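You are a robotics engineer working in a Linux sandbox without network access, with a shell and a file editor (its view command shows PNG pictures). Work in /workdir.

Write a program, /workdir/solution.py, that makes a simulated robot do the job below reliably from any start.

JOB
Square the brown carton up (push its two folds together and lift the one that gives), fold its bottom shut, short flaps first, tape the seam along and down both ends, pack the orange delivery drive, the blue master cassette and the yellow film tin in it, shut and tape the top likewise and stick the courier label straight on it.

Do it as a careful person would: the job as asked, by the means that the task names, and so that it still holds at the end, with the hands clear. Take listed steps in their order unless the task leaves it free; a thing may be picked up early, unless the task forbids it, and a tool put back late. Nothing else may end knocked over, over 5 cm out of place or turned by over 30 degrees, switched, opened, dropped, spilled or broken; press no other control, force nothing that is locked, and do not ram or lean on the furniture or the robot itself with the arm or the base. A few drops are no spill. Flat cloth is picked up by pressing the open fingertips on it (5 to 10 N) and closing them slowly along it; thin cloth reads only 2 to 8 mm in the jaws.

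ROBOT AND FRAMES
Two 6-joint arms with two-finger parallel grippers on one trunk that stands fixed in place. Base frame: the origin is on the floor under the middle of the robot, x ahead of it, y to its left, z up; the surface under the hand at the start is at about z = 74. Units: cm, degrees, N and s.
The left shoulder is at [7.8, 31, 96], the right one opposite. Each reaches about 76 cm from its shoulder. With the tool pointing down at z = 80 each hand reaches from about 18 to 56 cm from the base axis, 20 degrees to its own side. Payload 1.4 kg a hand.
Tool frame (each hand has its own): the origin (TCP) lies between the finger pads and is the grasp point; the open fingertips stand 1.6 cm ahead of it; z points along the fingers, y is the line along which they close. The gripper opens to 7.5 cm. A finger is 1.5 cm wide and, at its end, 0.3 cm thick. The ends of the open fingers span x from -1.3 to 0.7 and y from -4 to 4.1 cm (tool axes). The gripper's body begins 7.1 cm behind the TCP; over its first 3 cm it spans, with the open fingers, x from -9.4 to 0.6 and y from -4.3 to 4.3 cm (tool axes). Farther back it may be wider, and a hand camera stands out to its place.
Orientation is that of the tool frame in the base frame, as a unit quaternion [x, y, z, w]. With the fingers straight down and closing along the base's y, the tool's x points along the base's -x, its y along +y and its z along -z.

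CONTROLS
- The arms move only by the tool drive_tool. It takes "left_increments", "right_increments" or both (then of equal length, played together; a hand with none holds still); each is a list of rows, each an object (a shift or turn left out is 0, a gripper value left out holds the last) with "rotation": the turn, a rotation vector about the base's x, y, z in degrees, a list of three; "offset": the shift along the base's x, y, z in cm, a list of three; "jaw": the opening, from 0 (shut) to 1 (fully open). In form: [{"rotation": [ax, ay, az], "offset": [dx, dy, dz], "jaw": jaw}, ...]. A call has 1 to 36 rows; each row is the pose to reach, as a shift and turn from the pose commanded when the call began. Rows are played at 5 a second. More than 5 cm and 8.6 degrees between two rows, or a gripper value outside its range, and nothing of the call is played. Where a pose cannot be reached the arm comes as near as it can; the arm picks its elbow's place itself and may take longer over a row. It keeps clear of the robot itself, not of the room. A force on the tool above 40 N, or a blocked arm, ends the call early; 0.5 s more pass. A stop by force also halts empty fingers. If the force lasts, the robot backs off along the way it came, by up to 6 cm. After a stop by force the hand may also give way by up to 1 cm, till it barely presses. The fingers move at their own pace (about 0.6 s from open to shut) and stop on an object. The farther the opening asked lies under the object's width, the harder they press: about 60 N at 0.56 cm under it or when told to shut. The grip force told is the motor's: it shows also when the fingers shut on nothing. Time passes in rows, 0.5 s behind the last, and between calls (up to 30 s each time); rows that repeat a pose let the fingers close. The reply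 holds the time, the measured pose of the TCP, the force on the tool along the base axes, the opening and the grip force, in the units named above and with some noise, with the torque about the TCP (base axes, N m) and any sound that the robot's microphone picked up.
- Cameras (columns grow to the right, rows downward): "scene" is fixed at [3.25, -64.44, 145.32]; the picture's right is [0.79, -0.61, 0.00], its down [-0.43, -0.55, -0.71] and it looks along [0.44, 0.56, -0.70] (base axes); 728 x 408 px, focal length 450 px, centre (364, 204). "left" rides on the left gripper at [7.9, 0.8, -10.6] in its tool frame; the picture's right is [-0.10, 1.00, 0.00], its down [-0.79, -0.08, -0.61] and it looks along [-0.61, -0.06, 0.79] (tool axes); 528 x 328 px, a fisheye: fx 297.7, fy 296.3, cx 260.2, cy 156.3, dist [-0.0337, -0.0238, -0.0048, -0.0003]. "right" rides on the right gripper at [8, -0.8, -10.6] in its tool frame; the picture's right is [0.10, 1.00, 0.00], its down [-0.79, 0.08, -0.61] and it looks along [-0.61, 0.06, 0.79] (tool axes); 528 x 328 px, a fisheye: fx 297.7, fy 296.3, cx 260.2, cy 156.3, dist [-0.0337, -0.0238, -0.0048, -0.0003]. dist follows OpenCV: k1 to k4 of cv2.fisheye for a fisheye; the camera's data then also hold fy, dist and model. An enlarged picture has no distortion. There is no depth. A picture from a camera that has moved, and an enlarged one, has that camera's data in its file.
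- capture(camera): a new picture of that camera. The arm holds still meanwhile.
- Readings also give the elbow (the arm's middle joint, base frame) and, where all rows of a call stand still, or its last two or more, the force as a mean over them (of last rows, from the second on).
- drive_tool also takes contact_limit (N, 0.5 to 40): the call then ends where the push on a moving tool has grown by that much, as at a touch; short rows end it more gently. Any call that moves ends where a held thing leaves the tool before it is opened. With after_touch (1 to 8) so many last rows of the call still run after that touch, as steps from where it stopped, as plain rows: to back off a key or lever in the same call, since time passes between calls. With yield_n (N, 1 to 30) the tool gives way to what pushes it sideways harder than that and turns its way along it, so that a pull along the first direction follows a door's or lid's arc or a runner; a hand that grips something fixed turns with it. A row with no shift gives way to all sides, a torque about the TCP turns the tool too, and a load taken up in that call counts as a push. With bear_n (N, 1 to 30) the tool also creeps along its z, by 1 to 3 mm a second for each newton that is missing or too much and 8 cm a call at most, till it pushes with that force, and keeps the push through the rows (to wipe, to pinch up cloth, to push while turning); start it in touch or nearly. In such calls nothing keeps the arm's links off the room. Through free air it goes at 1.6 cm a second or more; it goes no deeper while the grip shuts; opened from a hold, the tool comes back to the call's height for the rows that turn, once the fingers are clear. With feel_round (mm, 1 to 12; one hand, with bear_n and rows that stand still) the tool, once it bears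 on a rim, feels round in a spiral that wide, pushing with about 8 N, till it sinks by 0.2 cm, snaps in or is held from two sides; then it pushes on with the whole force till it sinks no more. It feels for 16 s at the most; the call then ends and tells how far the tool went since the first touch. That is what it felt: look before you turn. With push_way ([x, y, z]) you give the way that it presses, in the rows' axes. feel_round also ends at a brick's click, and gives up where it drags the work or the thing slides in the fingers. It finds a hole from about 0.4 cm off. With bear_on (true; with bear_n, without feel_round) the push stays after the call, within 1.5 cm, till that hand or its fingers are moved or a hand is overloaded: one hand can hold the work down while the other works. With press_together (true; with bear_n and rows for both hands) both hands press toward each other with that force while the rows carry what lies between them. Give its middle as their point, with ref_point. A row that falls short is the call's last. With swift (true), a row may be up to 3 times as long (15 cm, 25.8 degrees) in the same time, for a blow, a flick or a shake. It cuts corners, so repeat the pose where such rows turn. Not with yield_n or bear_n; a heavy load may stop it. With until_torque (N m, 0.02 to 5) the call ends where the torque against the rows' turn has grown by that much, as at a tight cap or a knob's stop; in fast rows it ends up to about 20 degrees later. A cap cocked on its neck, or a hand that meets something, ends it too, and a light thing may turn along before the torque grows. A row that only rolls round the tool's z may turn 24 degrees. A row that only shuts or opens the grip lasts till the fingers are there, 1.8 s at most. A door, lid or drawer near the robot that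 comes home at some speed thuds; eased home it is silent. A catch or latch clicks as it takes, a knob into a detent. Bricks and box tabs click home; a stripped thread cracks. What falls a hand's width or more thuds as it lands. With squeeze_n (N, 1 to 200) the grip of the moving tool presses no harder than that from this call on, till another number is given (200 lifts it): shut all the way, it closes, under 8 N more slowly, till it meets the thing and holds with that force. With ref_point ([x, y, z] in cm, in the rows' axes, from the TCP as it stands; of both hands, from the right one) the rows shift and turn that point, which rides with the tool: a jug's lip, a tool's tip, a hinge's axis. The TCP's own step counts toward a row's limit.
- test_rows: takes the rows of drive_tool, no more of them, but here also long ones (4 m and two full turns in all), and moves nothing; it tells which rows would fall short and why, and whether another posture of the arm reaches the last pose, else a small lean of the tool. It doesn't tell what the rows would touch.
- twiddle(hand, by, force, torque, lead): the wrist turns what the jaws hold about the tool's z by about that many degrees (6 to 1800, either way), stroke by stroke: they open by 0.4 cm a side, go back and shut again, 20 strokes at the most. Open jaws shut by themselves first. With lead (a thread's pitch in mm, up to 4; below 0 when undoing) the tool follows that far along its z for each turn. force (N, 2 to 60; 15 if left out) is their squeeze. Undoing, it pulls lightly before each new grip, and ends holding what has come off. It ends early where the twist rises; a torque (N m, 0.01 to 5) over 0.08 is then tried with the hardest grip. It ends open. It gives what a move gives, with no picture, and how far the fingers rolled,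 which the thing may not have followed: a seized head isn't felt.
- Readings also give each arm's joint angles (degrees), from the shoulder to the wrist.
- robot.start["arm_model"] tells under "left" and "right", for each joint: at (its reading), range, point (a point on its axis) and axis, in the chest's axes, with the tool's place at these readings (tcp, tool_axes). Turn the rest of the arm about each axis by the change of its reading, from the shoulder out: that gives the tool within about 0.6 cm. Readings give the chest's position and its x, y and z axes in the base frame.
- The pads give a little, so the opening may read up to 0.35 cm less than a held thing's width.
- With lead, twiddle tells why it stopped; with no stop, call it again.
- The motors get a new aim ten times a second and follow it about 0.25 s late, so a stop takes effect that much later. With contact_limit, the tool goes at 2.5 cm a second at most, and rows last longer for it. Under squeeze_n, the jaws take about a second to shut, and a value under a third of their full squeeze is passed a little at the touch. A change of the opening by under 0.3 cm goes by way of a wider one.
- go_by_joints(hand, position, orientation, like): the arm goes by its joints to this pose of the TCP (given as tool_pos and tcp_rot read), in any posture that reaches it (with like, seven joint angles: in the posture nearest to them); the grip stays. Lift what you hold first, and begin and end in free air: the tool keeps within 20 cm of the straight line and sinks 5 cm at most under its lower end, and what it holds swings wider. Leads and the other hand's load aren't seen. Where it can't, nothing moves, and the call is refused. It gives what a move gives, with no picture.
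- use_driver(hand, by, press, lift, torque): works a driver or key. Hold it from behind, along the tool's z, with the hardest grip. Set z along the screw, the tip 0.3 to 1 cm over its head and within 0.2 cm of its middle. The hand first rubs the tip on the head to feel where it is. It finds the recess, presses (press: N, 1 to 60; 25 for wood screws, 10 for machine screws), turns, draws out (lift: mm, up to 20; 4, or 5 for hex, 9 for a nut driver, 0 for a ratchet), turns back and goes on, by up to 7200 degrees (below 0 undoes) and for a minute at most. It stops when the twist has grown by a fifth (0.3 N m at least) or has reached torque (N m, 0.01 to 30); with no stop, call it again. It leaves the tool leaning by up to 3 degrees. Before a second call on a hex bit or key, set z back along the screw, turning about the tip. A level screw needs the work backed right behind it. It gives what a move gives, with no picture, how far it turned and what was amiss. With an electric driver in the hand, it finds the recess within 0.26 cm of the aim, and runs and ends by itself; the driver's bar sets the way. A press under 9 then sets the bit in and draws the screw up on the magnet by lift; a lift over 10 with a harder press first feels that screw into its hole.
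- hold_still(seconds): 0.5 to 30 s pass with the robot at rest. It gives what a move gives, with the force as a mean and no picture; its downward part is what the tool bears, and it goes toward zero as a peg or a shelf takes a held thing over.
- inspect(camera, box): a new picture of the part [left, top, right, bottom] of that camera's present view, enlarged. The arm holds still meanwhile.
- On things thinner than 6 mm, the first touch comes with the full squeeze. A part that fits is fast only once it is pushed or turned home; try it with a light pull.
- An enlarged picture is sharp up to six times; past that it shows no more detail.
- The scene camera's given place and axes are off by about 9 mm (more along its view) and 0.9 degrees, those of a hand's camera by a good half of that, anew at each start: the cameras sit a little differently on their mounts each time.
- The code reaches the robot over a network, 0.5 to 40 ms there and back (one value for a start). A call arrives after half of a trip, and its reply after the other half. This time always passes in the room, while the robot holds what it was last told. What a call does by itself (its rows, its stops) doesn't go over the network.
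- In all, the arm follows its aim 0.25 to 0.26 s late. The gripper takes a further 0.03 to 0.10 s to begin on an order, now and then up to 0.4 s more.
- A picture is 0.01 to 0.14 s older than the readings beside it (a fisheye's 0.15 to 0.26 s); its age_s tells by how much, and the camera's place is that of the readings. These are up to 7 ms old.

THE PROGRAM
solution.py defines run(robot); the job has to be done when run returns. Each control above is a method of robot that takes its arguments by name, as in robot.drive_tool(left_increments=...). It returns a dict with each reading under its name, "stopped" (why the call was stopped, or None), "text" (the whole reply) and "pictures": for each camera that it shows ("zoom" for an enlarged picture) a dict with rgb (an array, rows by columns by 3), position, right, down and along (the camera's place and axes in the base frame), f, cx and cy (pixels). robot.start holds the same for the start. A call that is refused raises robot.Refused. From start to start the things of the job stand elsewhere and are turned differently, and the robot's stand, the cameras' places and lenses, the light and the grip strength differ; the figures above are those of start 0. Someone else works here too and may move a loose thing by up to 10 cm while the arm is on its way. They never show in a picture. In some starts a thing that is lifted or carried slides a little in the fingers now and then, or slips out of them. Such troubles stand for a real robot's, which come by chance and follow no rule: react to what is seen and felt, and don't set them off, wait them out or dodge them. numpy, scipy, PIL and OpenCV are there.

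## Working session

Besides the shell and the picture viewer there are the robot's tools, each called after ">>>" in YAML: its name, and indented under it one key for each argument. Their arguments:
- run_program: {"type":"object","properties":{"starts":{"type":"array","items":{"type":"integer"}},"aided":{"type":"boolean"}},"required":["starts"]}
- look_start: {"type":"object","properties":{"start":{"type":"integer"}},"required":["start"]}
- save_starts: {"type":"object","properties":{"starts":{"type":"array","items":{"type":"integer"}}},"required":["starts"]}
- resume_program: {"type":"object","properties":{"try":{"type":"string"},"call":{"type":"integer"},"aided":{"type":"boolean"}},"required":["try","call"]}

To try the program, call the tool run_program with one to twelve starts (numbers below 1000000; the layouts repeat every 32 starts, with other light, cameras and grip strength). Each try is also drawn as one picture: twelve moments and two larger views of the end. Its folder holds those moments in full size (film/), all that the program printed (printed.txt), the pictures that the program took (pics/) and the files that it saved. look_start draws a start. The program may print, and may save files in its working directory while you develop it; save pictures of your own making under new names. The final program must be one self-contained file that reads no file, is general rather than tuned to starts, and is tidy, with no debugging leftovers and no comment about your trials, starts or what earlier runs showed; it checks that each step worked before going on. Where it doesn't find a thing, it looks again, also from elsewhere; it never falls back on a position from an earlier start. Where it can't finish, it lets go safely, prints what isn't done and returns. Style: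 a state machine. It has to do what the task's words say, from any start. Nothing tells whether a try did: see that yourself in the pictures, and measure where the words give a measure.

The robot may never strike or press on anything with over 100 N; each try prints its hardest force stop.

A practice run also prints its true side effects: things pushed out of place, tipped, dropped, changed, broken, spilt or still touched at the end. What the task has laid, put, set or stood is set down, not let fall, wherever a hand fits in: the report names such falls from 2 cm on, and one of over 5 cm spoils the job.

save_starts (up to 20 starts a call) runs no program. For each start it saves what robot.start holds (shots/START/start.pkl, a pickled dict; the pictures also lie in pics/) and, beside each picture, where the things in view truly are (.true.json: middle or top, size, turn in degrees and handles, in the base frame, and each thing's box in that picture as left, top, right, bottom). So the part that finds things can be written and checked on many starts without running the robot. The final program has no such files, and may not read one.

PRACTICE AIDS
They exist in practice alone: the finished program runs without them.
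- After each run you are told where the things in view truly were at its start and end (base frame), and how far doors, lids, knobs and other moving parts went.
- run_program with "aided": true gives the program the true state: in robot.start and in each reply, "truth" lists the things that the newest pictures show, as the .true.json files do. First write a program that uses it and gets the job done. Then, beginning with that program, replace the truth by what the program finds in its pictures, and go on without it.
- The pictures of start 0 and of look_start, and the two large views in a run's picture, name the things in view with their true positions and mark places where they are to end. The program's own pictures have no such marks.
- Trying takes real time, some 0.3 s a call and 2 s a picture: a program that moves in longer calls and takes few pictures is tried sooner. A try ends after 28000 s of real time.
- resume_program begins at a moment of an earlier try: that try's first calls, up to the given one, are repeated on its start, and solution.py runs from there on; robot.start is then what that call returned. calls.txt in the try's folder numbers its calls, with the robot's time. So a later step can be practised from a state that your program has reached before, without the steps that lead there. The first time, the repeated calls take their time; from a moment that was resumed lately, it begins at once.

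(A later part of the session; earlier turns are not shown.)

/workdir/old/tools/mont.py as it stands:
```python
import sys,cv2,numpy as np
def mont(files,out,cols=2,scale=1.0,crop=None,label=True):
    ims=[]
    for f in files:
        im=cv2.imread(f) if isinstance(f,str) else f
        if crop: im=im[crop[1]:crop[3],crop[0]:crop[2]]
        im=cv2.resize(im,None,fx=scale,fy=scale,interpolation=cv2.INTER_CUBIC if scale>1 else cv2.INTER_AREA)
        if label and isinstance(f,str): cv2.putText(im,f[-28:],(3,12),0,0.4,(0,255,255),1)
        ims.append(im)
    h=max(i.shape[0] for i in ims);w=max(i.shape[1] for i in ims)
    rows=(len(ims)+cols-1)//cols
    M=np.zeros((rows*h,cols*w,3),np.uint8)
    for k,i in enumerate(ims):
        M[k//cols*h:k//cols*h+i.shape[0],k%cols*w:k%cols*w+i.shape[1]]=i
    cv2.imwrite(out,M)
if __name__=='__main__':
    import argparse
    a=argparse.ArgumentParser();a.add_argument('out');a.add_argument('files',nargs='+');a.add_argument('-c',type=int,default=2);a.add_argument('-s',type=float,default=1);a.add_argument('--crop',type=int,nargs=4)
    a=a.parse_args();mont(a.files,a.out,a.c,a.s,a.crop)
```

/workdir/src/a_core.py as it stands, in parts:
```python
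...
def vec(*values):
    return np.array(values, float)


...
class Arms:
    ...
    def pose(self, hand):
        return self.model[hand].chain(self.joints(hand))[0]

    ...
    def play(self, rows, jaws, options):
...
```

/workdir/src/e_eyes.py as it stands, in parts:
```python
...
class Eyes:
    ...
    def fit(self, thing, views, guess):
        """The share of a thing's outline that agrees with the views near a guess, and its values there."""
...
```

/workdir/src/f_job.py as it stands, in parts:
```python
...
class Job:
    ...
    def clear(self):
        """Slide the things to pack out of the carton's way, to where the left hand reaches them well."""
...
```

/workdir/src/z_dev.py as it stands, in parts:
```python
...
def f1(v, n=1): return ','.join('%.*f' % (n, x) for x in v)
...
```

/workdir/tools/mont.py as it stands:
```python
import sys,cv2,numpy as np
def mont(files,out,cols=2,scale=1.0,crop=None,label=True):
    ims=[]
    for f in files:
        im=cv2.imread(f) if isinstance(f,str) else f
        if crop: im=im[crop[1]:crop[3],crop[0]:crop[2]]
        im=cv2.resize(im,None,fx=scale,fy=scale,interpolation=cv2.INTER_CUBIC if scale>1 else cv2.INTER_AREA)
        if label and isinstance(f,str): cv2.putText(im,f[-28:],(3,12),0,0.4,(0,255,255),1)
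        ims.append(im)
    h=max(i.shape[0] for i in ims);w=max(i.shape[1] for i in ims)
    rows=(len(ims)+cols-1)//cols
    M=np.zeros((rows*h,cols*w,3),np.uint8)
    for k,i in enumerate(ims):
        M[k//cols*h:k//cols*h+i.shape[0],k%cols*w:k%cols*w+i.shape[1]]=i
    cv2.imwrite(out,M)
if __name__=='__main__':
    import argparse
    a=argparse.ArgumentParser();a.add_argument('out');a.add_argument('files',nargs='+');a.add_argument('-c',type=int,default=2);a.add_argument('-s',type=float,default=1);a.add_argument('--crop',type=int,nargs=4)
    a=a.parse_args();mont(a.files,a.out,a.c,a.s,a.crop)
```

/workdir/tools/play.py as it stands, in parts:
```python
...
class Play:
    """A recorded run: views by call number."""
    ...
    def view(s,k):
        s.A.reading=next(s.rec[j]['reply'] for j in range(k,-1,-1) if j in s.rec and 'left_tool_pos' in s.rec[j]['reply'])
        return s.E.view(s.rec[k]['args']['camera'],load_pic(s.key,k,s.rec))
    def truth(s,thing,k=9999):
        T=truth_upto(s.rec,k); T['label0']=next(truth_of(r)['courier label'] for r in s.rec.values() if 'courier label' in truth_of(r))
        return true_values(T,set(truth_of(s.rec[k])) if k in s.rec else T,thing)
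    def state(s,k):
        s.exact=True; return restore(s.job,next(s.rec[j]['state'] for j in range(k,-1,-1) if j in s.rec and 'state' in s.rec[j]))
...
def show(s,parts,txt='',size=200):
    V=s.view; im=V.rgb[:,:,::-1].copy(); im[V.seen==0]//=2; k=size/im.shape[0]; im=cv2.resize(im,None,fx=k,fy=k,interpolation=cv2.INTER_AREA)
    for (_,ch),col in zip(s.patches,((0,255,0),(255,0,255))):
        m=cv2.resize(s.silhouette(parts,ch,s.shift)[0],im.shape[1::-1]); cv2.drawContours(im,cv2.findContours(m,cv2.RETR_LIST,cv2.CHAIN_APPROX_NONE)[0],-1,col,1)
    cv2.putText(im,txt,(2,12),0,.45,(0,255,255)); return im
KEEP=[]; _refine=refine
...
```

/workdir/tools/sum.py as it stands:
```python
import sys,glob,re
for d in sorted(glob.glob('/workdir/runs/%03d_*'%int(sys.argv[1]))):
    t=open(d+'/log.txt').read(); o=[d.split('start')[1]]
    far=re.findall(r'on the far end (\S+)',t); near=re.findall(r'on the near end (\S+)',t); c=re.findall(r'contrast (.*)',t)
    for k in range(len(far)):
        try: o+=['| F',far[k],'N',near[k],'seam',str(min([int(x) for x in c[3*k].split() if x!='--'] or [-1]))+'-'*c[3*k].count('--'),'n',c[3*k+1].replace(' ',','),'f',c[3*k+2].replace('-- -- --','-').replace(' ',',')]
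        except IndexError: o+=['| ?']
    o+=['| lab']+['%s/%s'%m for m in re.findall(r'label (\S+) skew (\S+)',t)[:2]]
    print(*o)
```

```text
truly, at the start (base frame, cm): brown carton middle [38.5, -2.8, 74.2], turned -79.0 degrees; orange delivery drive middle [51.6, 28.0, 75.0], turned -88.0 degrees; brown carton inside top [34.4, -3.6, 80.8], turned -79.0 degrees; blue master cassette middle [37.4, 24.3, 74.8], turned -139.0 degrees; yellow film tin middle [60.0, 6.1, 75.0], turned -176.0 degrees; courier label middle [59.3, 22.2, 81.5], turned -86.0 degrees; brown carton left bottom flap middle [30.2, -0.8, 74.8], turned to 0.0 degrees (shut 90.0, open 0.0); brown carton front bottom flap middle [30.5, -4.3, 74.2], turned to 0.0 degrees (shut 90.0, open 0.0); brown carton back bottom flap middle [32.9, -17.1, 75.0], turned to 0.0 degrees (shut 90.0, open 0.0); brown carton left wall middle [37.8, 0.7, 74.8], turned to 2.0 degrees (shut 90.0, open 0.0); brown carton back wall middle [40.9, -15.5, 75.0], turned to 178.0 degrees (shut 90.0, open 0.0); yellow t-shirt middle [52.8, 66.3, 77.2], its own corners (two of the hem, then the upper outer ends) [[50.4, 63.6, 74.1], [51.4, 69.4, 74.1], [49.9, 75.4, 74.1], [57.4, 61.6, 74.1]], the middle of its top edge [54.0, 68.0, 79.8], 20% lying open; brown carton left top flap middle [45.4, 2.1, 74.8], turned to 0.0 degrees (shut 90.0, open 0.0); brown carton front top flap middle [46.5, -1.2, 74.2], turned to 0.0 degrees (shut 90.0, open 0.0); brown carton back top flap middle [48.9, -14.0, 75.0], turned to 0.0 degrees (shut 90.0, open 0.0); red tape gun middle [48.7, -35.6, 76.9], turned 4.0 degrees
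truly, at the end (base frame, cm): brown carton middle [40.7, -10.4, 79.0], turned 153.0 degrees; courier label middle [44.1, -4.3, 84.0], turned -116.0 degrees; red tape gun middle [49.1, -36.3, 76.9], turned 4.0 degrees; brown carton front top flap middle [42.2, -7.4, 83.8], turned to 90.2 degrees (shut 90.0, open 0.0); brown carton left top flap middle [49.5, -7.5, 83.4], turned to 90.0 degrees (shut 90.0, open 0.0); brown carton right top flap middle [37.4, -1.0, 83.3], turned to 91.4 degrees (shut 90.0, open 0.0); brown carton left wall middle [52.5, -8.9, 79.0], turned to 87.0 degrees (shut 90.0, open 0.0); label feeder middle [62.6, 22.4, 77.7], turned -86.0 degrees; brown carton back top flap middle [44.6, -1.1, 83.8], turned to 90.3 degrees (shut 90.0, open 0.0); brown carton right wall middle [34.3, 0.3, 79.0], turned to 87.0 degrees (shut 90.0, open 0.0); brown carton back wall middle [46.1, 1.8, 79.0], turned to 93.0 degrees (shut 90.0, open 0.0); brown carton right bottom flap middle [37.4, -1.0, 74.5], turned to 89.6 degrees (shut 90.0, open 0.0); yellow t-shirt middle [52.8, 66.3, 77.2], its own corners (two of the hem, then the upper outer ends) [[50.4, 63.6, 74.1], [51.4, 69.4, 74.1], [49.9, 75.4, 74.1], [57.4, 61.6, 74.1]], the middle of its top edge [54.0, 68.0, 79.8], 20% lying open
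truly, parts that move: brown carton left bottom flap turns from 90 (shut) to 0 (open) degrees: 0 at the start, 0 to 159.7 on the way, 89.8 at the end; brown carton front bottom flap turns from 90 (shut) to 0 (open) degrees: 0 at the start, -1.8 to 90.7 on the way, 90 at the end; brown carton back bottom flap turns from 90 (shut) to 0 (open) degrees: 0 at the start, -1.9 to 90.7 on the way, 90 at the end; brown carton left wall turns from 90 (shut) to 0 (open) degrees: 2 at the start, 2 to 111.9 on the way, 87 at the end; brown carton back wall turns from 90 (shut) to 0 (open) degrees: 178 at the start, 68.1 to 178 on the way, 93 at the end; brown carton left top flap turns from 90 (shut) to 0 (open) degrees: 0 at the start, 0 to 157.9 on the way, 90 at the end; brown carton front top flap turns from 90 (shut) to 0 (open) degrees: 0 at the start, -1.5 to 90.4 on the way, 90.2 at the end; brown carton back top flap turns from 90 (shut) to 0 (open) degrees: 0 at the start, -1.6 to 90.4 on the way, 90.3 at the end

start 136: the program ran to its end; ended at 309 s after 277 calls; force stops 0; side effects: none; picture: runs/083_start136/film.png
truly, at the start (base frame, cm): brown carton middle [50.8, -12.1, 74.2], turned -113.0 degrees; orange delivery drive middle [47.9, 9.6, 75.0], turned -103.0 degrees; brown carton inside top [46.9, -10.5, 80.8], turned -113.0 degrees; blue master cassette middle [60.4, 19.3, 74.8], turned 157.0 degrees; yellow film tin middle [70.9, -5.2, 75.0], turned -121.0 degrees; courier label middle [76.5, 15.0, 81.5], turned -113.0 degrees; brown carton back bottom flap middle [38.2, -21.0, 75.0], turned to 0.0 degrees (shut 90.0, open 0.0); brown carton right bottom flap middle [37.2, -24.3, 74.4], turned to -0.0 degrees (shut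 90.0, open 0.0); brown carton back wall middle [45.7, -24.1, 75.0], turned to 178.0 degrees (shut 90.0, open 0.0); brown carton front bottom flap middle [43.3, -9.0, 74.2], turned to 0.0 degrees (shut 90.0, open 0.0); brown carton left bottom flap middle [45.0, -5.9, 74.8], turned to 0.0 degrees (shut 90.0, open 0.0); brown carton left wall middle [52.1, -8.9, 74.8], turned to 2.0 degrees (shut 90.0, open 0.0); brown carton back top flap middle [53.2, -27.3, 75.0], turned to 0.0 degrees (shut 90.0, open 0.0); brown carton front top flap middle [58.3, -15.3, 74.2], turned to 0.0 degrees (shut 90.0, open 0.0); brown carton left top flap middle [59.3, -11.9, 74.8], turned to 0.0 degrees (shut 90.0, open 0.0); red tape gun middle [59.1, -45.0, 76.9], turned -1.0 degrees
truly, at the end (base frame, cm): orange delivery drive middle [47.7, 44.7, 75.0], turned -82.0 degrees; brown carton inside top [46.9, -10.5, 80.8], turned -113.0 degrees; blue master cassette middle [60.4, 19.3, 74.8], turned 157.0 degrees; yellow film tin middle [70.9, -5.2, 75.0], turned -121.0 degrees; courier label middle [76.5, 15.0, 81.5], turned -113.0 degrees; brown carton left bottom flap middle [45.0, -5.9, 74.8], turned to 0.0 degrees (shut 90.0, open 0.0); brown carton front bottom flap middle [43.3, -9.0, 74.2], turned to 0.0 degrees (shut 90.0, open 0.0); brown carton back bottom flap middle [38.2, -21.0, 75.0], turned to 0.0 degrees (shut 90.0, open 0.0); brown carton back wall middle [45.7, -24.1, 75.0], turned to 178.0 degrees (shut 90.0, open 0.0); brown carton left wall middle [52.1, -8.9, 74.8], turned to 2.0 degrees (shut 90.0, open 0.0); brown carton back top flap middle [53.2, -27.3, 75.0], turned to 0.0 degrees (shut 90.0, open 0.0); brown carton left top flap middle [59.3, -11.9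, 74.8], turned to 0.0 degrees (shut 90.0, open 0.0); brown carton front top flap middle [58.3, -15.3, 74.2], turned to 0.0 degrees (shut 90.0, open 0.0); red tape gun middle [58.9, -50.1, 76.9], turned 41.0 degrees
truly, parts that move: brown carton back bottom flap turns from 90 (shut) to 0 (open) degrees: 0 at the start, 0 to 0 on the way, 0 at the end; brown carton right bottom flap turns from 90 (shut) to 0 (open) degrees: -0 at the start, -0 to -0 on the way, -0 at the end; brown carton back wall turns from 90 (shut) to 0 (open) degrees: 178 at the start, 178 to 178 on the way, 178 at the end; brown carton front bottom flap turns from 90 (shut) to 0 (open) degrees: 0 at the start, 0 to 0 on the way, 0 at the end; brown carton left bottom flap turns from 90 (shut) to 0 (open) degrees: 0 at the start, 0 to 0 on the way, 0 at the end; brown carton left wall turns from 90 (shut) to 0 (open) degrees: 2 at the start, 2 to 2 on the way, 2 at the end; brown carton back top flap turns from 90 (shut) to 0 (open) degrees: 0 at the start, 0 to 0 on the way, 0 at the end; brown carton front top flap turns from 90 (shut) to 0 (open) degrees: 0 at the start, 0 to 0 on the way, 0 at the end

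start 137: the program ran to its end; ended at 804 s after 576 calls; force stops 0; side effects: none; picture: runs/083_start137/film.png
truly, at the start (base frame, cm): orange delivery drive middle [35.0, 22.5, 75.0], turned -117.0 degrees; brown carton inside top [45.0, -4.2, 80.8], turned -92.0 degrees; blue master cassette middle [48.9, 22.3, 74.8], turned -39.0 degrees; yellow film tin middle [45.8, 11.6, 75.0], turned -80.0 degrees; courier label middle [61.9, 17.4, 81.5], turned -53.0 degrees; brown carton back bottom flap middle [40.6, -17.1, 75.0], turned to 0.0 degrees (shut 90.0, open 0.0); brown carton front bottom flap middle [41.1, -4.1, 74.2], turned to 0.0 degrees (shut 90.0, open 0.0); brown carton left bottom flap middle [41.6, -0.6, 74.8], turned to 0.0 degrees (shut 90.0, open 0.0); brown carton back wall middle [48.8, -17.4, 75.0], turned to 178.0 degrees (shut 90.0, open 0.0); brown carton left wall middle [49.3, -0.9, 74.8], turned to 2.0 degrees (shut 90.0, open 0.0); brown carton back top flap middle [56.9, -17.7, 75.0], turned to 0.0 degrees (shut 90.0, open 0.0); brown carton front top flap middle [57.3, -4.7, 74.2], turned to 0.0 degrees (shut 90.0, open 0.0); brown carton left top flap middle [57.1, -1.2, 74.8], turned to 0.0 degrees (shut 90.0, open 0.0); red tape gun middle [46.9, -38.9, 76.9], turned 3.0 degrees; label feeder middle [64.5, 19.4, 77.7], turned -53.0 degrees; carton leaflet middle [74.1, -17.5, 87.3], turned -89.0 degrees
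truly, at the end (base frame, cm): brown carton middle [41.9, -9.6, 79.0], turned 158.0 degrees; courier label middle [45.4, -3.4, 84.0], turned -109.0 degrees; red tape gun middle [47.0, -39.3, 76.9], turned 3.0 degrees; brown carton front top flap middle [43.1, -6.5, 83.8], turned to 90.3 degrees (shut 90.0, open 0.0); yellow t-shirt middle [52.8, 61.3, 77.2], its own corners (two of the hem, then the upper outer ends) [[50.4, 58.6, 74.1], [51.4, 64.4, 74.1], [49.9, 70.4, 74.1], [57.4, 56.6, 74.1]], the middle of its top edge [54.0, 63.0, 79.8], 20% lying open; brown carton right top flap middle [37.9, -0.8, 83.4], turned to 89.9 degrees (shut 90.0, open 0.0); brown carton right wall middle [34.8, 0.4, 79.0], turned to 89.0 degrees (shut 90.0, open 0.0); brown carton left wall middle [53.7, -7.1, 79.0], turned to 89.0 degrees (shut 90.0, open 0.0); brown carton back wall middle [46.6, 2.9, 79.0], turned to 91.0 degrees (shut 90.0, open 0.0); brown carton back top flap middle [45.4, -0.2, 83.8], turned to 90.3 degrees (shut 90.0, open 0.0); label feeder middle [64.5, 19.4, 77.7], turned -53.0 degrees
truly, parts that move: brown carton back bottom flap turns from 90 (shut) to 0 (open) degrees: 0 at the start, -2.2 to 90.6 on the way, 90 at the end; brown carton front bottom flap turns from 90 (shut) to 0 (open) degrees: 0 at the start, -2.5 to 90.6 on the way, 90 at the end; brown carton left bottom flap turns from 90 (shut) to 0 (open) degrees: 0 at the start, 0 to 159.5 on the way, 89.7 at the end; brown carton back wall turns from 90 (shut) to 0 (open) degrees: 178 at the start, 68 to 178 on the way, 91 at the end; brown carton left wall turns from 90 (shut) to 0 (open) degrees: 2 at the start, 2 to 112 on the way, 89 at the end; brown carton back top flap turns from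 90 (shut) to 0 (open) degrees: 0 at the start, -1.3 to 90.4 on the way, 90.3 at the end; brown carton front top flap turns from 90 (shut) to 0 (open) degrees: 0 at the start, -1.5 to 90.4 on the way, 90.3 at the end; brown carton left top flap turns from 90 (shut) to 0 (open) degrees: 0 at the start, 0 to 157.7 on the way, 89.9 at the end

start 139: the program ran to its end; ended at 801 s after 574 calls; force stops 0; side effects: none; picture: runs/083_start139/film.png
truly, at the start (base frame, cm): brown carton middle [41.5, -15.3, 74.2], turned -105.0 degrees; orange delivery drive middle [35.2, 14.0, 75.0], turned -151.0 degrees; brown carton inside top [37.5, -14.3, 80.8], turned -105.0 degrees; blue master cassette middle [47.7, 6.1, 74.8], turned -114.0 degrees; yellow film tin middle [41.0, 24.3, 75.0], turned -63.0 degrees; courier label middle [62.8, 13.0, 81.5], turned -50.0 degrees; brown carton left bottom flap middle [34.9, -10.0, 74.8], turned to 0.0 degrees (shut 90.0, open 0.0); brown carton front bottom flap middle [33.7, -13.3, 74.2], turned to 0.0 degrees (shut 90.0, open 0.0); brown carton left wall middle [42.4, -11.9, 74.8], turned to 2.0 degrees (shut 90.0, open 0.0); brown carton back bottom flap middle [30.4, -25.8, 75.0], turned to 0.0 degrees (shut 90.0, open 0.0); brown carton back wall middle [38.3, -27.9, 75.0], turned to 178.0 degrees (shut 90.0, open 0.0); brown carton right bottom flap middle [29.9, -29.3, 74.4], turned to -0.0 degrees (shut 90.0, open 0.0); brown carton left top flap middle [49.9, -13.9, 74.8], turned to 0.0 degrees (shut 90.0, open 0.0); brown carton front top flap middle [49.4, -17.4, 74.2], turned to 0.0 degrees (shut 90.0, open 0.0); brown carton right wall middle [37.4, -31.3, 74.4], turned to 2.0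 degrees (shut 90.0, open 0.0); brown carton back top flap middle [46.1, -29.9, 75.0], turned to 0.0 degrees (shut 90.0, open 0.0)
truly, at the end (base frame, cm): brown carton middle [40.9, -9.7, 79.0], turned 153.0 degrees; courier label middle [44.6, -3.4, 84.0], turned -116.0 degrees; red tape gun middle [49.7, -43.0, 76.9], turned 8.0 degrees; brown carton front top flap middle [42.4, -6.7, 83.8], turned to 90.3 degrees (shut 90.0, open 0.0); yellow t-shirt middle [52.8, 56.3, 77.2], its own corners (two of the hem, then the upper outer ends) [[50.4, 53.6, 74.1], [51.4, 59.4, 74.1], [49.9, 65.4, 74.1], [57.4, 51.6, 74.1]], the middle of its top edge [54.0, 58.0, 79.8], 20% lying open; brown carton front bottom flap middle [42.4, -6.7, 74.2], turned to 90.0 degrees (shut 90.0, open 0.0); brown carton left wall middle [52.7, -8.2, 79.0], turned to 87.0 degrees (shut 90.0, open 0.0); brown carton right top flap middle [37.6, -0.3, 83.3], turned to 91.3 degrees (shut 90.0, open 0.0); brown carton back top flap middle [44.8, -0.4, 83.8], turned to 90.3 degrees (shut 90.0, open 0.0); brown carton right wall middle [34.5, 1.0, 79.0], turned to 87.0 degrees (shut 90.0, open 0.0); brown carton back wall middle [46.3, 2.5, 79.0], turned to 93.0 degrees (shut 90.0, open 0.0); label feeder middle [65.3, 15.0, 77.7], turned -50.0 degrees
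truly, parts that move: brown carton left bottom flap turns from 90 (shut) to 0 (open) degrees: 0 at the start, 0 to 159.5 on the way, 89.8 at the end; brown carton front bottom flap turns from 90 (shut) to 0 (open) degrees: 0 at the start, -2.7 to 90.7 on the way, 90 at the end; brown carton left wall turns from 90 (shut) to 0 (open) degrees: 2 at the start, 2 to 113.2 on the way, 87 at the end; brown carton back bottom flap turns from 90 (shut) to 0 (open) degrees: 0 at the start, -1.9 to 90.7 on the way, 90 at the end; brown carton back wall turns from 90 (shut) to 0 (open) degrees: 178 at the start, 66.8 to 178 on the way, 93 at the end; brown carton right bottom flap turns from 90 (shut) to 0 (open) degrees: -0 at the start, -0 to 158.2 on the way, 89.8 at the end; brown carton left top flap turns from 90 (shut) to 0 (open) degrees: 0 at the start, 0 to 157.7 on the way, 89.9 at the end; brown carton front top flap turns from 90 (shut) to 0 (open) degrees: 0 at the start, -1.5 to 90.4 on the way, 90.3 at the end

start 146: the program ran to its end; ended at 812 s after 583 calls; force stops 0; side effects: none; picture: runs/083_start146/film.png
truly, at the start (base frame, cm): orange delivery drive middle [62.5, -17.0, 75.0], turned -87.0 degrees; brown carton inside top [39.4, -9.6, 80.8], turned -125.0 degrees; blue master cassette middle [40.9, 9.3, 74.8], turned -180.0 degrees; yellow film tin middle [52.8, 3.9, 75.0], turned -71.0 degrees; courier label middle [63.8, 6.7, 81.5], turned -104.0 degrees; brown carton back wall middle [35.4, -22.6, 75.0], turned to 178.0 degrees (shut 90.0, open 0.0); brown carton back bottom flap middle [28.7, -18.0, 75.0], turned to 0.0 degrees (shut 90.0, open 0.0); brown carton right wall middle [33.3, -25.5, 74.4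], turned to 2.0 degrees (shut 90.0, open 0.0); brown carton right bottom flap middle [27.0, -21.1, 74.4], turned to -0.0 degrees (shut 90.0, open 0.0); brown carton back top flap middle [42.0, -27.3, 75.0], turned to 0.0 degrees (shut 90.0, open 0.0); brown carton front bottom flap middle [36.2, -7.3, 74.2], turned to 0.0 degrees (shut 90.0, open 0.0); brown carton right top flap middle [39.7, -30.0, 74.4], turned to -0.0 degrees (shut 90.0, open 0.0); brown carton left wall middle [44.9, -9.1, 74.8], turned to 2.0 degrees (shut 90.0, open 0.0); brown carton left bottom flap middle [38.5, -4.7, 74.8], turned to 0.0 degrees (shut 90.0, open 0.0); brown carton front top flap middle [49.5, -16.7, 74.2], turned to 0.0 degrees (shut 90.0, open 0.0); brown carton left top flap middle [51.2, -13.6, 74.8], turned to 0.0 degrees (shut 90.0, open 0.0)
truly, at the end (base frame, cm): brown carton middle [42.0, -9.4, 79.0], turned 158.0 degrees; courier label middle [45.2, -3.5, 84.0], turned -113.0 degrees; yellow t-shirt middle [52.8, 46.3, 77.2], its own corners (two of the hem, then the upper outer ends) [[50.4, 43.6, 74.1], [51.4, 49.4, 74.1], [49.9, 55.4, 74.1], [57.4, 41.6, 74.1]], the middle of its top edge [54.0, 47.9, 79.8], 20% lying open; red tape gun middle [45.9, -54.5, 76.9], turned 11.0 degrees; brown carton front top flap middle [43.3, -6.3, 83.8], turned to 90.3 degrees (shut 90.0, open 0.0); brown carton right top flap middle [38.1, -0.5, 83.4], turned to 89.9 degrees (shut 90.0, open 0.0); brown carton front bottom flap middle [43.3, -6.3, 74.2], turned to 90.0 degrees (shut 90.0, open 0.0); brown carton left wall middle [53.9, -7.0, 79.0], turned to 89.0 degrees (shut 90.0, open 0.0); brown carton right wall middle [35.1, 0.7, 79.0], turned to 89.0 degrees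 (shut 90.0, open 0.0); brown carton back wall middle [46.9, 3.1, 79.0], turned to 91.0 degrees (shut 90.0, open 0.0); brown carton back top flap middle [45.7, 0.0, 83.8], turned to 90.2 degrees (shut 90.0, open 0.0)
truly, parts that move: brown carton back wall turns from 90 (shut) to 0 (open) degrees: 178 at the start, 67.4 to 178 on the way, 91 at the end; brown carton back bottom flap turns from 90 (shut) to 0 (open) degrees: 0 at the start, -1.7 to 90.5 on the way, 90.1 at the end; brown carton right wall turns from 90 (shut) to 0 (open) degrees: 2 at the start, 2 to 112.6 on the way, 89 at the end; brown carton right bottom flap turns from 90 (shut) to 0 (open) degrees: -0 at the start, -0 to 159.3 on the way, 89.7 at the end; brown carton back top flap turns from 90 (shut) to 0 (open) degrees: 0 at the start, -1.2 to 90.4 on the way, 90.2 at the end; brown carton front bottom flap turns from 90 (shut) to 0 (open) degrees: 0 at the start, -2.1 to 90.5 on the way, 90 at the end; brown carton right top flap turns from 90 (shut) to 0 (open) degrees: -0 at the start, -0 to 158.4 on the way, 89.9 at the end; brown carton left wall turns from 90 (shut) to 0 (open) degrees: 2 at the start, 2 to 112.6 on the way, 89 at the end

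start 158: the program ran to its end; ended at 855 s after 618 calls; force stops 0; side effects: none; picture: runs/083_start158/film.png
truly, at the start (base frame, cm): brown carton middle [40.2, -17.9, 74.2], turned -81.0 degrees; orange delivery drive middle [36.1, 0.2, 75.0], turned 141.0 degrees; brown carton inside top [36.1, -18.6, 80.8], turned -81.0 degrees; blue master cassette middle [49.3, 4.0, 74.8], turned 41.0 degrees; yellow film tin middle [30.0, 14.8, 75.0], turned 71.0 degrees; courier label middle [58.7, 2.8, 81.5], turned -94.0 degrees; brown carton left bottom flap middle [32.0, -15.7, 74.8], turned to 0.0 degrees (shut 90.0, open 0.0); brown carton front bottom flap middle [32.2, -19.3, 74.2], turned to 0.0 degrees (shut 90.0, open 0.0); brown carton left wall middle [39.6, -14.5, 74.8], turned to 2.0 degrees (shut 90.0, open 0.0); brown carton back bottom flap middle [34.3, -32.1, 75.0], turned to 0.0 degrees (shut 90.0, open 0.0); brown carton back wall middle [42.3, -30.8, 75.0], turned to 178.0 degrees (shut 90.0, open 0.0); brown carton right bottom flap middle [35.2, -35.5, 74.4], turned to -0.0 degrees (shut 90.0, open 0.0); brown carton left top flap middle [47.3, -13.2, 74.8], turned to 0.0 degrees (shut 90.0, open 0.0); brown carton front top flap middle [48.2, -16.6, 74.2], turned to 0.0 degrees (shut 90.0, open 0.0); brown carton right wall middle [42.9, -34.3, 74.4], turned to 2.0 degrees (shut 90.0, open 0.0); label feeder middle [62.0, 2.6, 77.7], turned -94.0 degrees
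truly, at the end (base frame, cm): brown carton middle [46.2, 0.3, 79.0], turned -26.0 degrees; courier label middle [44.3, -5.6, 84.0], turned -115.0 degrees; red tape gun middle [43.9, -48.6, 76.9], turned 14.0 degrees; yellow t-shirt middle [47.8, 51.3, 77.2], its own corners (two of the hem, then the upper outer ends) [[45.4, 48.6, 74.1], [46.4, 54.4, 74.1], [44.9, 60.4, 74.1], [52.4, 46.6, 74.1]], the middle of its top edge [49.0, 53.0, 79.8], 20% lying open; brown carton back wall middle [40.9, -11.9, 79.0], turned to 93.0 degrees (shut 90.0, open 0.0); brown carton back top flap middle [42.3, -9.0, 83.8], turned to 90.3 degrees (shut 90.0, open 0.0); brown carton left top flap middle [37.4, -2.6, 83.4], turned to 90.0 degrees (shut 90.0, open 0.0); brown carton right wall middle [52.7, -10.3, 79.0], turned to 87.0 degrees (shut 90.0, open 0.0); brown carton front top flap middle [44.7, -2.6, 83.8], turned to 90.3 degrees (shut 90.0, open 0.0); brown carton left wall middle [34.4, -1.3, 79.0], turned to 87.0 degrees (shut 90.0, open 0.0); carton leaflet middle [75.3, -30.9, 87.3], turned -86.0 degrees
truly, parts that move: brown carton left bottom flap turns from 90 (shut) to 0 (open) degrees: 0 at the start, 0 to 159.6 on the way, 89.9 at the end; brown carton front bottom flap turns from 90 (shut) to 0 (open) degrees: 0 at the start, -2.3 to 90.5 on the way, 90.1 at the end; brown carton left wall turns from 90 (shut) to 0 (open) degrees: 2 at the start, 2 to 113 on the way, 87 at the end; brown carton back bottom flap turns from 90 (shut) to 0 (open) degrees: 0 at the start, -3.4 to 90.6 on the way, 90 at the end; brown carton back wall turns from 90 (shut) to 0 (open) degrees: 178 at the start, 67 to 178 on the way, 93 at the end; brown carton right bottom flap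 turns from 90 (shut) to 0 (open) degrees: -0 at the start, -0 to 157.6 on the way, 89.7 at the end; brown carton left top flap turns from 90 (shut) to 0 (open) degrees: 0 at the start, 0 to 158.6 on the way, 90 at the end; brown carton front top flap turns from 90 (shut) to 0 (open) degrees: 0 at the start, -1.3 to 90.4 on the way, 90.3 at the end
```

```bash
cd /workdir; grep -H '!!' runs/083_start*/log.txt | cut -c10-200; cut -c1-160 runs/083_start136/log.txt | head -50; python3 tools/sum.py 083
```

```text
start128/log.txt:!! #154 square_up: the carton did not open
start136/log.txt:!! #118 clear: the film tin was not found
start136/log.txt:!! #167 clear: the film tin was not found
start136/log.txt:!! #216 clear: the film tin was not found
start136/log.txt:!! #264 clear: the film tin was not found
start136/log.txt:!! #277 Not done: clear and the steps after it.
start158/log.txt:!! #271 lay_gun_down: stopped in row 14 (right hand): the held thing left the tool; the commanded pose is now the measured one
  #43 see feeder NO 0.33 err 0.7,0.0,3.5
#57 t63 == survey  box 48.3,-18.1,74.6 y-23 r0 p90 th2
#70 t78 == turn_gun  box 48.3,-18.1,74.6 y-23 r0 p90 th2
#70 t78 == plan  box 48.3,-18.1,74.6 y-23 r0 p90 th2
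  front 38 flat 46,-1 tape 46,-3 -28 pack 47,12 60
  #83 see drive  0.44 err -0.1,0.4,0.1
  ROOM -1.1 drag.plan.pinching {'pitch': 53, 'share': 1.0}
  #88 see tin NO 0.31 err 2.0,0.8,0.0
  #93 see tin NO 0.31 err 1.2,1.2,0.0
  #98 see tin NO 0.19 err 2.3,-0.4,0.0
  #115 see tin NO 0.11 err 14.6,-17.6,-0.0
  #118 see tin NO 0.00 err 16.4,-13.8,-0.0
!! #118 clear: the film tin was not found
#118 t131     box 48.3,-18.1,74.6 y-23 r0 p90 th2
  ROOM -11.6 drag.plan.pinching {'pitch': 53, 'share': 1.0}
  #137 see tin NO 0.00 err 16.4,-14.2,-0.0
  #142 see tin NO 0.10 err 15.2,-2.9,-0.0
  #147 see tin NO 0.09 err 19.6,-15.1,-0.0
  #164 see tin NO 0.08 err 17.2,-18.6,0.0
  #167 see tin NO 0.00 err 13.1,-17.4,-0.0
!! #167 clear: the film tin was not found
#167 t185     box 48.2,-18.1,74.6 y-23 r0 p90 th2
  ROOM -11.2 drag.plan.pinching {'pitch': 53, 'share': 1.0}
  #186 see tin NO 0.02 err 15.6,-20.2,-0.0
  #191 see tin NO 0.06 err 15.0,-19.0,-0.0
  #196 see tin NO 0.07 err 19.5,-15.0,-0.0
  #213 see tin NO 0.15 err 28.6,-30.2,-0.0
  #216 see tin NO 0.04 err 30.0,-20.0,0.0
!! #216 clear: the film tin was not found
#216 t238    R[1.1,11.1,20.7] F-0,1,-0 w7.5|  box 48.2,-18.1,74.6 y-23 r0 p90 th2
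  ROOM -13.3 drag.plan.pinching {'pitch': 53, 'share': 1.0}
  #234 see tin NO 0.02 err 30.7,-20.1,0.0
  #239 see tin NO 0.12 err 15.4,-16.1,-0.0
  #244 see tin NO 0.07 err 21.6,-5.6,-0.0
  #261 see tin NO 0.03 err 15.0,-19.0,0.0
  #264 see tin NO 0.04 err 29.4,-14.3,0.0
!! #264 clear: the film tin was not found
#264 t294     box 48.3,-18.1,74.6 y-23 r0 p90 th2
!! #277 Not done: clear and the steps after it.
cpu 46
128 | F ...x..x....x N ....x...x..x...... seam 34 n 119,95,84 f 6,6,6 | F ..xx..x....x N ....x....x.x... seam 62 n 66,29,24 f 28,25,21 | lab 0.47/3.5 0.90/0.7
130 | F ...x..x....x N ....x....x.x...... seam 41 n 91,82,76 f 13,12,12 | F .xx.x.x....x N ....x....x..x... seam 41 n 60,28,27 f 32,29,25 | lab 0.44/3.5 0.90/1.4
131 | F ...x..x....x N ....x....x..x..... seam 43 n 114,103,103 f 9,9,8 | F ..x.x.x....x N .....x...x..x... seam 50 n 95,62,53 f 28,26,25 | lab 0.43/4.2 0.89/0.7
132 | F ...x..x....x N .....x..x...x.... seam 15 n 120,107,102 f 4,5,3 | F ..xx..x....x N .....x..x...x... seam 63 n 112,99,88 f 20,24,24 | lab 0.42/2.1 0.89/1.4
135 | F ...x..x....x N .....x...x..x.... seam 55 n 93,88,86 f 11,12,10 | F ..x.x.x....x N .....x..x...xx.. seam 56 n 78,59,51 f 28,30,29 | lab 0.49/1.4 0.90/1.4
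136 | lab
137 | F ..x.x.x....x N ....x...x....x.... seam 59 n 125,105,99 f 9,10,8 | F ..xx..x....x N ....x...x...x... seam 66 n 117,53,42 f 11,10,13 | lab 0.46/2.1 0.89/2.8
139 | F ...x...x....x N .....x..x..x...... seam 32 n 85,77,77 f 0,0,2 | F ..xx..x....x N ....x...x..x.xx. seam 57 n 78,53,45 f 19,16,13 | lab 0.45/4.2 0.89/1.4
146 | F ...x..x....x N .....x..x..x..... seam 62 n 97,80,80 f 25,30,29 | F ..xx..x....x N ....x....x.x... seam 44 n 102,61,50 f 22,14,4 | lab 0.47/0.7 0.89/-0.7
158 | F ....x..x....x N ....x....x.x...... seam 51 n 111,87,78 f - | F ..x.x.x....x N .....x..x..xx.x. seam 60 n 50,26,22 f 47,44,39 | lab 0.42/5.6 0.89/1.4
58 | F ...x...x....x N .....x...x..x.... seam 31 n 123,109,107 f 15,23,27 | F ..x.x.x....x N ....x...x...x... seam 43 n 105,62,49 f 51,46,41 | lab 0.43/-1.4 0.72/0.7
59 | F ...x...x....x N ....x....x..x..... seam 59 n 108,105,99 f 30,23,19 | F ..x.x.x....x N ....x....x..xxx. seam 58 n 103,100,100 f 9,8,5 | lab 0.45/0.7 0.89/-1.4
```

```bash
cd /workdir && cat runs/083_start136/shares.txt | head -16 | tr '\n' ';'; ls runs/083_start136/my | head -50 | tr '\n' ' '; python3 tools/mont.py tmp/m.png runs/083_start136/my/0{88,91,93,96,98}_*.png runs/083_start136/my/054*.png -c 3 -s 0.9
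```

```text
40 tape gun 0.71 0.3,-0.7,0.5;43 label feeder 0.33 0.7,0.0,3.5;48 label feeder 0.62 0.1,-0.5,-0.3;51 delivery drive 0.59 0.0,0.1,0.1;54 film tin 0.56 0.4,-0.4,0.0;57 master cassette 0.91 0.2,0.1,0.2;60 tape gun 0.68 0.0,-0.6,0.2;70 tape gun 0.65 0.1,-0.3,0.6;74 delivery drive 0.72 -0.1,0.2,-0.2;83 delivery drive 0.44 -0.1,0.4,0.1;88 film tin 0.31 2.0,0.8,0.0;93 film tin 0.31 1.2,1.2,0.0;98 film tin 0.19 2.3,-0.4,0.0;115 film tin 0.11 14.6,-17.6,-0.0;118 film tin 0.00 16.4,-13.8,-0.0;132 carton 0.77 -0.0,-0.2,0.1,-0.2;000_left.png 000_right.png 000_scene.png 004_left.png 005_right.png 007_scene.png 011_left.png 012_right.png 016_left.png 017_right.png 021_left.png 022_right.png 026_left.png 027_right.png 031_left.png 032_right.png 036_left.png 037_right.png 040_right.png 043_left.png 046_left.png 048_scene.png 051_left.png 054_left.png 057_left.png 060_right.png 070_right.png 074_left.png 083_left.png 088_right.png 091_right.png 093_scene.png 096_right.png 098_scene.png 102_left.png 103_right.png 105_scene.png 109_left.png 110_right.png 113_right.png 115_scene.png 118_right.png 129_left.png 130_right.png 132_scene.png 137_right.png 140_right.png 142_scene.png 145_right.png 147_scene.png 
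```

View /workdir/tmp/m.png

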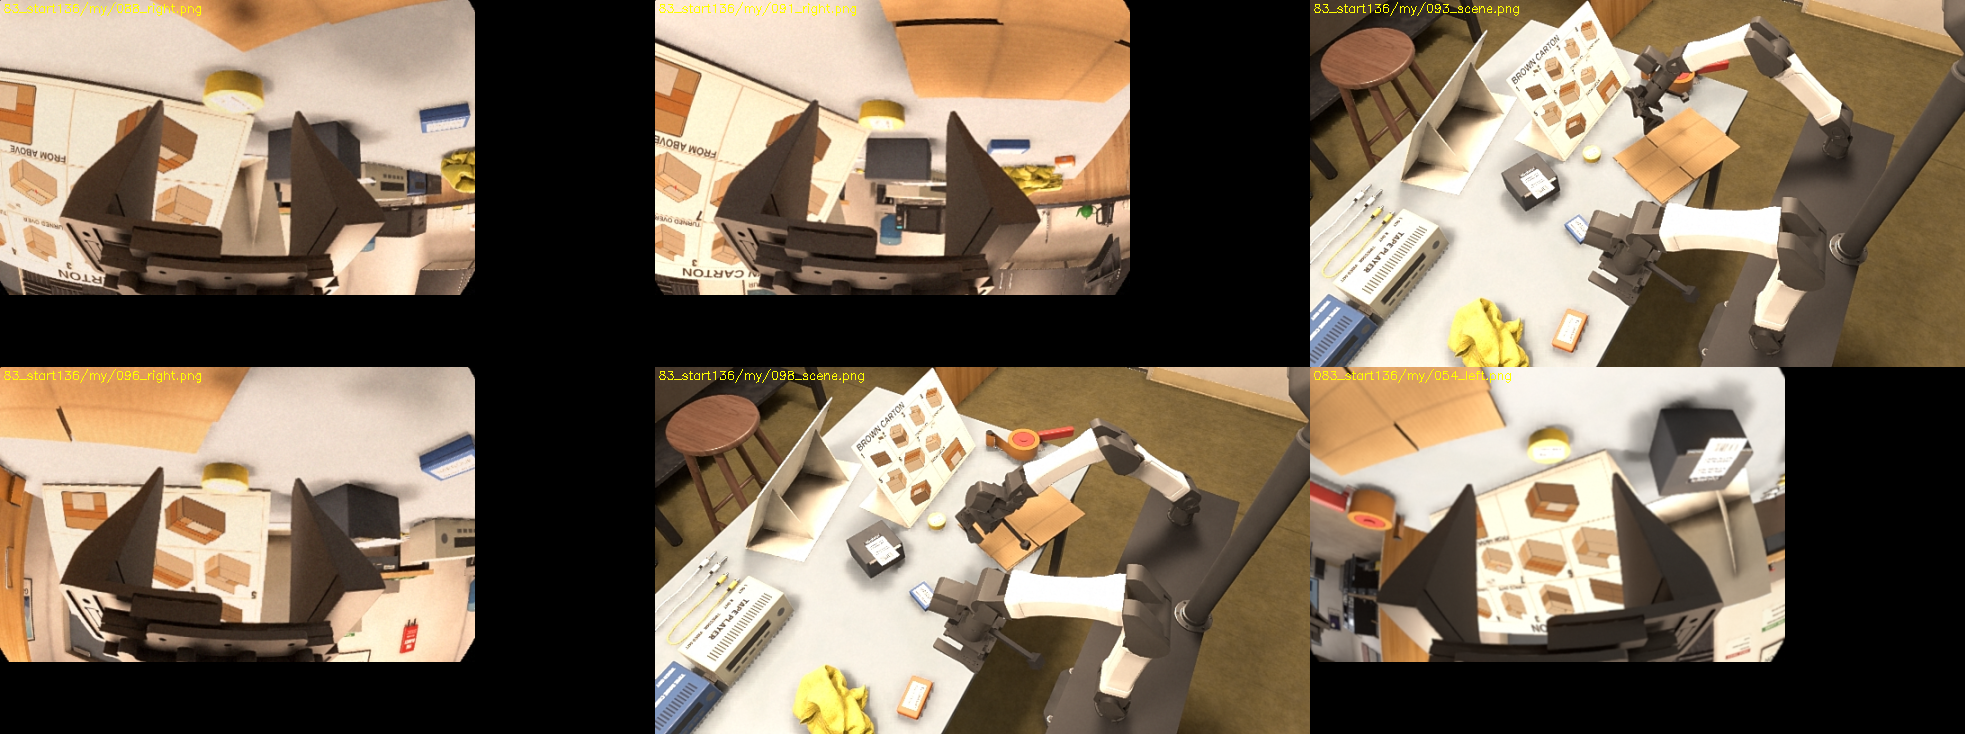

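```bash
cd /workdir && sed -n 118,216p src/d_camera.py; python3 - <<'E'
exec(open('/workdir/tools/play.py').read())
P=Play(83,136); P.state(70); ims=[]
for k,i in ((54,1),(88,1),(91,1),(93,1),(96,1),(51,0),(83,0)):
    it=P.job.items[i]; v=P.view(k); t=P.truth(it,k); KEEP.clear(); sh,val=P.E.fit(it,[v],t); S,parts,_=KEEP[-1]; s=S[0]
    print(k,'%.2f'%sh,f1(val-t),'cam',f1(v.pose.p-vec(*t[:2],74),0))
    ims.append(np.vstack([show(s,parts,str(k))]+[cv2.cvtColor(cv2.resize(((c+1)*127).astype(np.uint8),(200,200)),cv2.COLOR_GRAY2BGR) for c,_ in s.patches]))
cv2.imwrite('tmp/m.png',np.hstack(ims))
E
```

```text
        return Pose(self.view.pose.p + shift[:3], from_rotvec(shift[3:]) @ self.view.pose.R)

    def silhouette(self, parts, chosen, shift):
        """The mask that the chosen parts cover, all corners' pixels, and the outlines as pairs of corner numbers."""
        mask, edges = np.zeros(self.view.seen.shape, np.uint8), []
        corners = self.view.project(np.vstack(parts), self.camera(shift)).astype(np.float32)
        firsts = np.cumsum([0] + [len(part) for part in parts])
        for k in chosen:
            hull = firsts[k] + cv2.convexHull(corners[firsts[k]:firsts[k + 1]], returnPoints=False).ravel()
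            cv2.fillConvexPoly(mask, np.round(corners[hull] * 16).astype(np.int32), 1, shift=4)
            edges += zip(hull, [*hull[1:], hull[0]])
        return mask, corners, np.array(edges)

    def cover(self, parts, shift):
        """How much of their own colour the patches cover, less what they cover of other colours."""
        total, free = 0.0, True
        for colour, chosen in reversed(self.patches):
            mask = self.silhouette(parts, chosen, shift)[0] > 0
            total, free = total + colour[mask & free].sum(), free & ~mask
        return total

    def trace(self, parts, reach):
        found = [self.trace_patch(parts, reach, *patch) for patch in self.patches]
        self.ends, self.shares, self.normals, self.targets, self.weights = map(np.concatenate, zip(*found))

    def trace_patch(self, parts, reach, colour, chosen):
        """Look across the expected outline, `reach` pixels each way, for where the colour ends."""
        mask, corners, edges = self.silhouette(parts, chosen, self.shift)
        along = corners[edges[:, 1]] - corners[edges[:, 0]]
        lengths = np.linalg.norm(along, axis=1) + 1e-6
        places = np.interp(np.arange(0, lengths.sum() * 0.999, self.SPACING), np.r_[0, lengths.cumsum()], np.arange(len(edges) + 1))
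        edge, share = places.astype(int), places[:, None] % 1
        pixels = corners[edges[edge, 0]] + share * along[edge]
        normals = along[edge, ::-1] * (1, -1) / lengths[edge, None]
        steps = np.arange(-reach - self.WINDOW - 1, reach + self.WINDOW + 2)
        grid = (pixels[:, None] + steps[:, None] * normals[:, None]).astype(np.float32)
        covered, seen, colour, rgb = (cv2.remap(image, grid, None, cv2.INTER_LINEAR)
                                      for image in (mask, self.view.seen, colour, self.view.smooth))
        kernel = -np.sign(np.arange(-self.WINDOW, self.WINDOW + 1.0))[None] / (2 * self.WINDOW)
        seen = cv2.erode(seen, np.ones(kernel.shape, np.uint8))
        fall = np.maximum(cv2.filter2D(colour, -1, kernel), 0) * seen * (np.abs(steps) <= reach)
        slope = np.linalg.norm(np.gradient(rgb, axis=1), axis=-1)
        score = fall * slope * np.exp(-0.5 * (steps / reach) ** 2)
        peak = slope ** 3 * (np.abs(steps - steps[score.argmax(1), None]) <= 2) + 1e-9
        targets = (pixels * normals).sum(1) + peak @ steps / peak.sum(1)
        weights = ramp(fall[np.arange(len(fall)), score.argmax(1)], 0.15, 0.5)
        outer = (covered[:, (steps >= 2) & (steps <= 5)].max(1) == 0) & (seen[:, len(steps) // 2] > 0)
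        return [found[outer] for found in (edges[edge], share, normals, targets, weights)]

    def misses(self, corners, shift):
        points = corners[self.ends[:, 0]] * (1 - self.shares) + corners[self.ends[:, 1]] * self.shares
        return (self.view.project(points, self.camera(shift)) * self.normals).sum(1) - self.targets


def climb(score, values, steps, scales=(4, 2, 1)):
    """Values near the given ones with the highest score, found by ever smaller steps."""
    best = score(values)
    for scale in scales:
        for _ in range(6):
            before = best
            for step in np.vstack([steps, -steps]) * scale:
                if (tried := score(values + step)) > best:
                    values, best = values + step, tried
            if best == before:
                break
    return values


def refine(sightings, shape, guess, ties, reaches=(14, 10, 7, 5, 4, 3), levers=None):
    """Fit a shape's values and the cameras' corrections to the outlines; returns them with the share that agrees.

    `ties` weigh how far the values stray from the guess; `levers` tell what correction they call for in each camera.
    """
    values, size = np.array(guess, float), len(guess)
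    for reach in reaches:
        for sighting in sightings:
            sighting.trace(shape(values), reach)
        for _ in range(2):
            corners = [np.vstack(shape(values + step)) for step in 0.01 * np.eye(size + 1, size)]
            rows, rests = [ties @ np.eye(size, size + 6 * len(sightings))], [ties @ (values - guess)]
            for k, sighting in enumerate(sightings):
                misses = sighting.misses(corners[-1], sighting.shift)
                lever = levers[k] if levers else np.zeros((6, size))
                J = np.zeros((rows[0].shape[1], len(misses) + 6))
                J[:size] = np.hstack([[(sighting.misses(moved, sighting.shift) - misses) / 0.01 for moved in corners[:-1]], -lever.T])
                J[size + 6 * k:][:6] = np.hstack([[(sighting.misses(corners[-1], sighting.shift + step) - misses) / 0.01
                                                   for step in 0.01 * np.eye(6)], np.eye(6)])
                trust = np.r_[np.sqrt(sighting.weights) / (1 + (3 * misses / reach) ** 2) / (1.5 + 0.3 * reach), 1 / sighting.spread]
                rows.append((J * trust).T)
                rests.append(np.r_[misses, sighting.shift - lever @ values] * trust)
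            J = np.vstack(rows)
            step = np.linalg.solve(J.T @ J, -J.T @ np.concatenate(rests))
            values += step[:size]
            for sighting, change in zip(sightings, step[size:].reshape(-1, 6)):
                sighting.shift = sighting.shift + change
    corners = np.vstack(shape(values))
    agrees = np.concatenate([(np.abs(s.misses(corners, s.shift)) < 2.0) * s.weights for s in sightings])
    return values, agrees.sum() / max(len(agrees), 30)
54 0.59 0.4,-0.4,3.1 cam -25,14,22
88 0.33 2.0,0.8,4.9 cam -20,-9,12
91 0.64 1.3,1.2,-6.2 cam -18,-24,12
93 0.42 0.3,-0.5,3.6 cam -58,80,116
96 0.33 2.5,-0.4,7.7 cam -30,4,12
51 0.58 -0.0,0.1,-0.1 cam -14,7,23
83 0.44 -0.1,0.4,0.8 cam -16,-4,22
```

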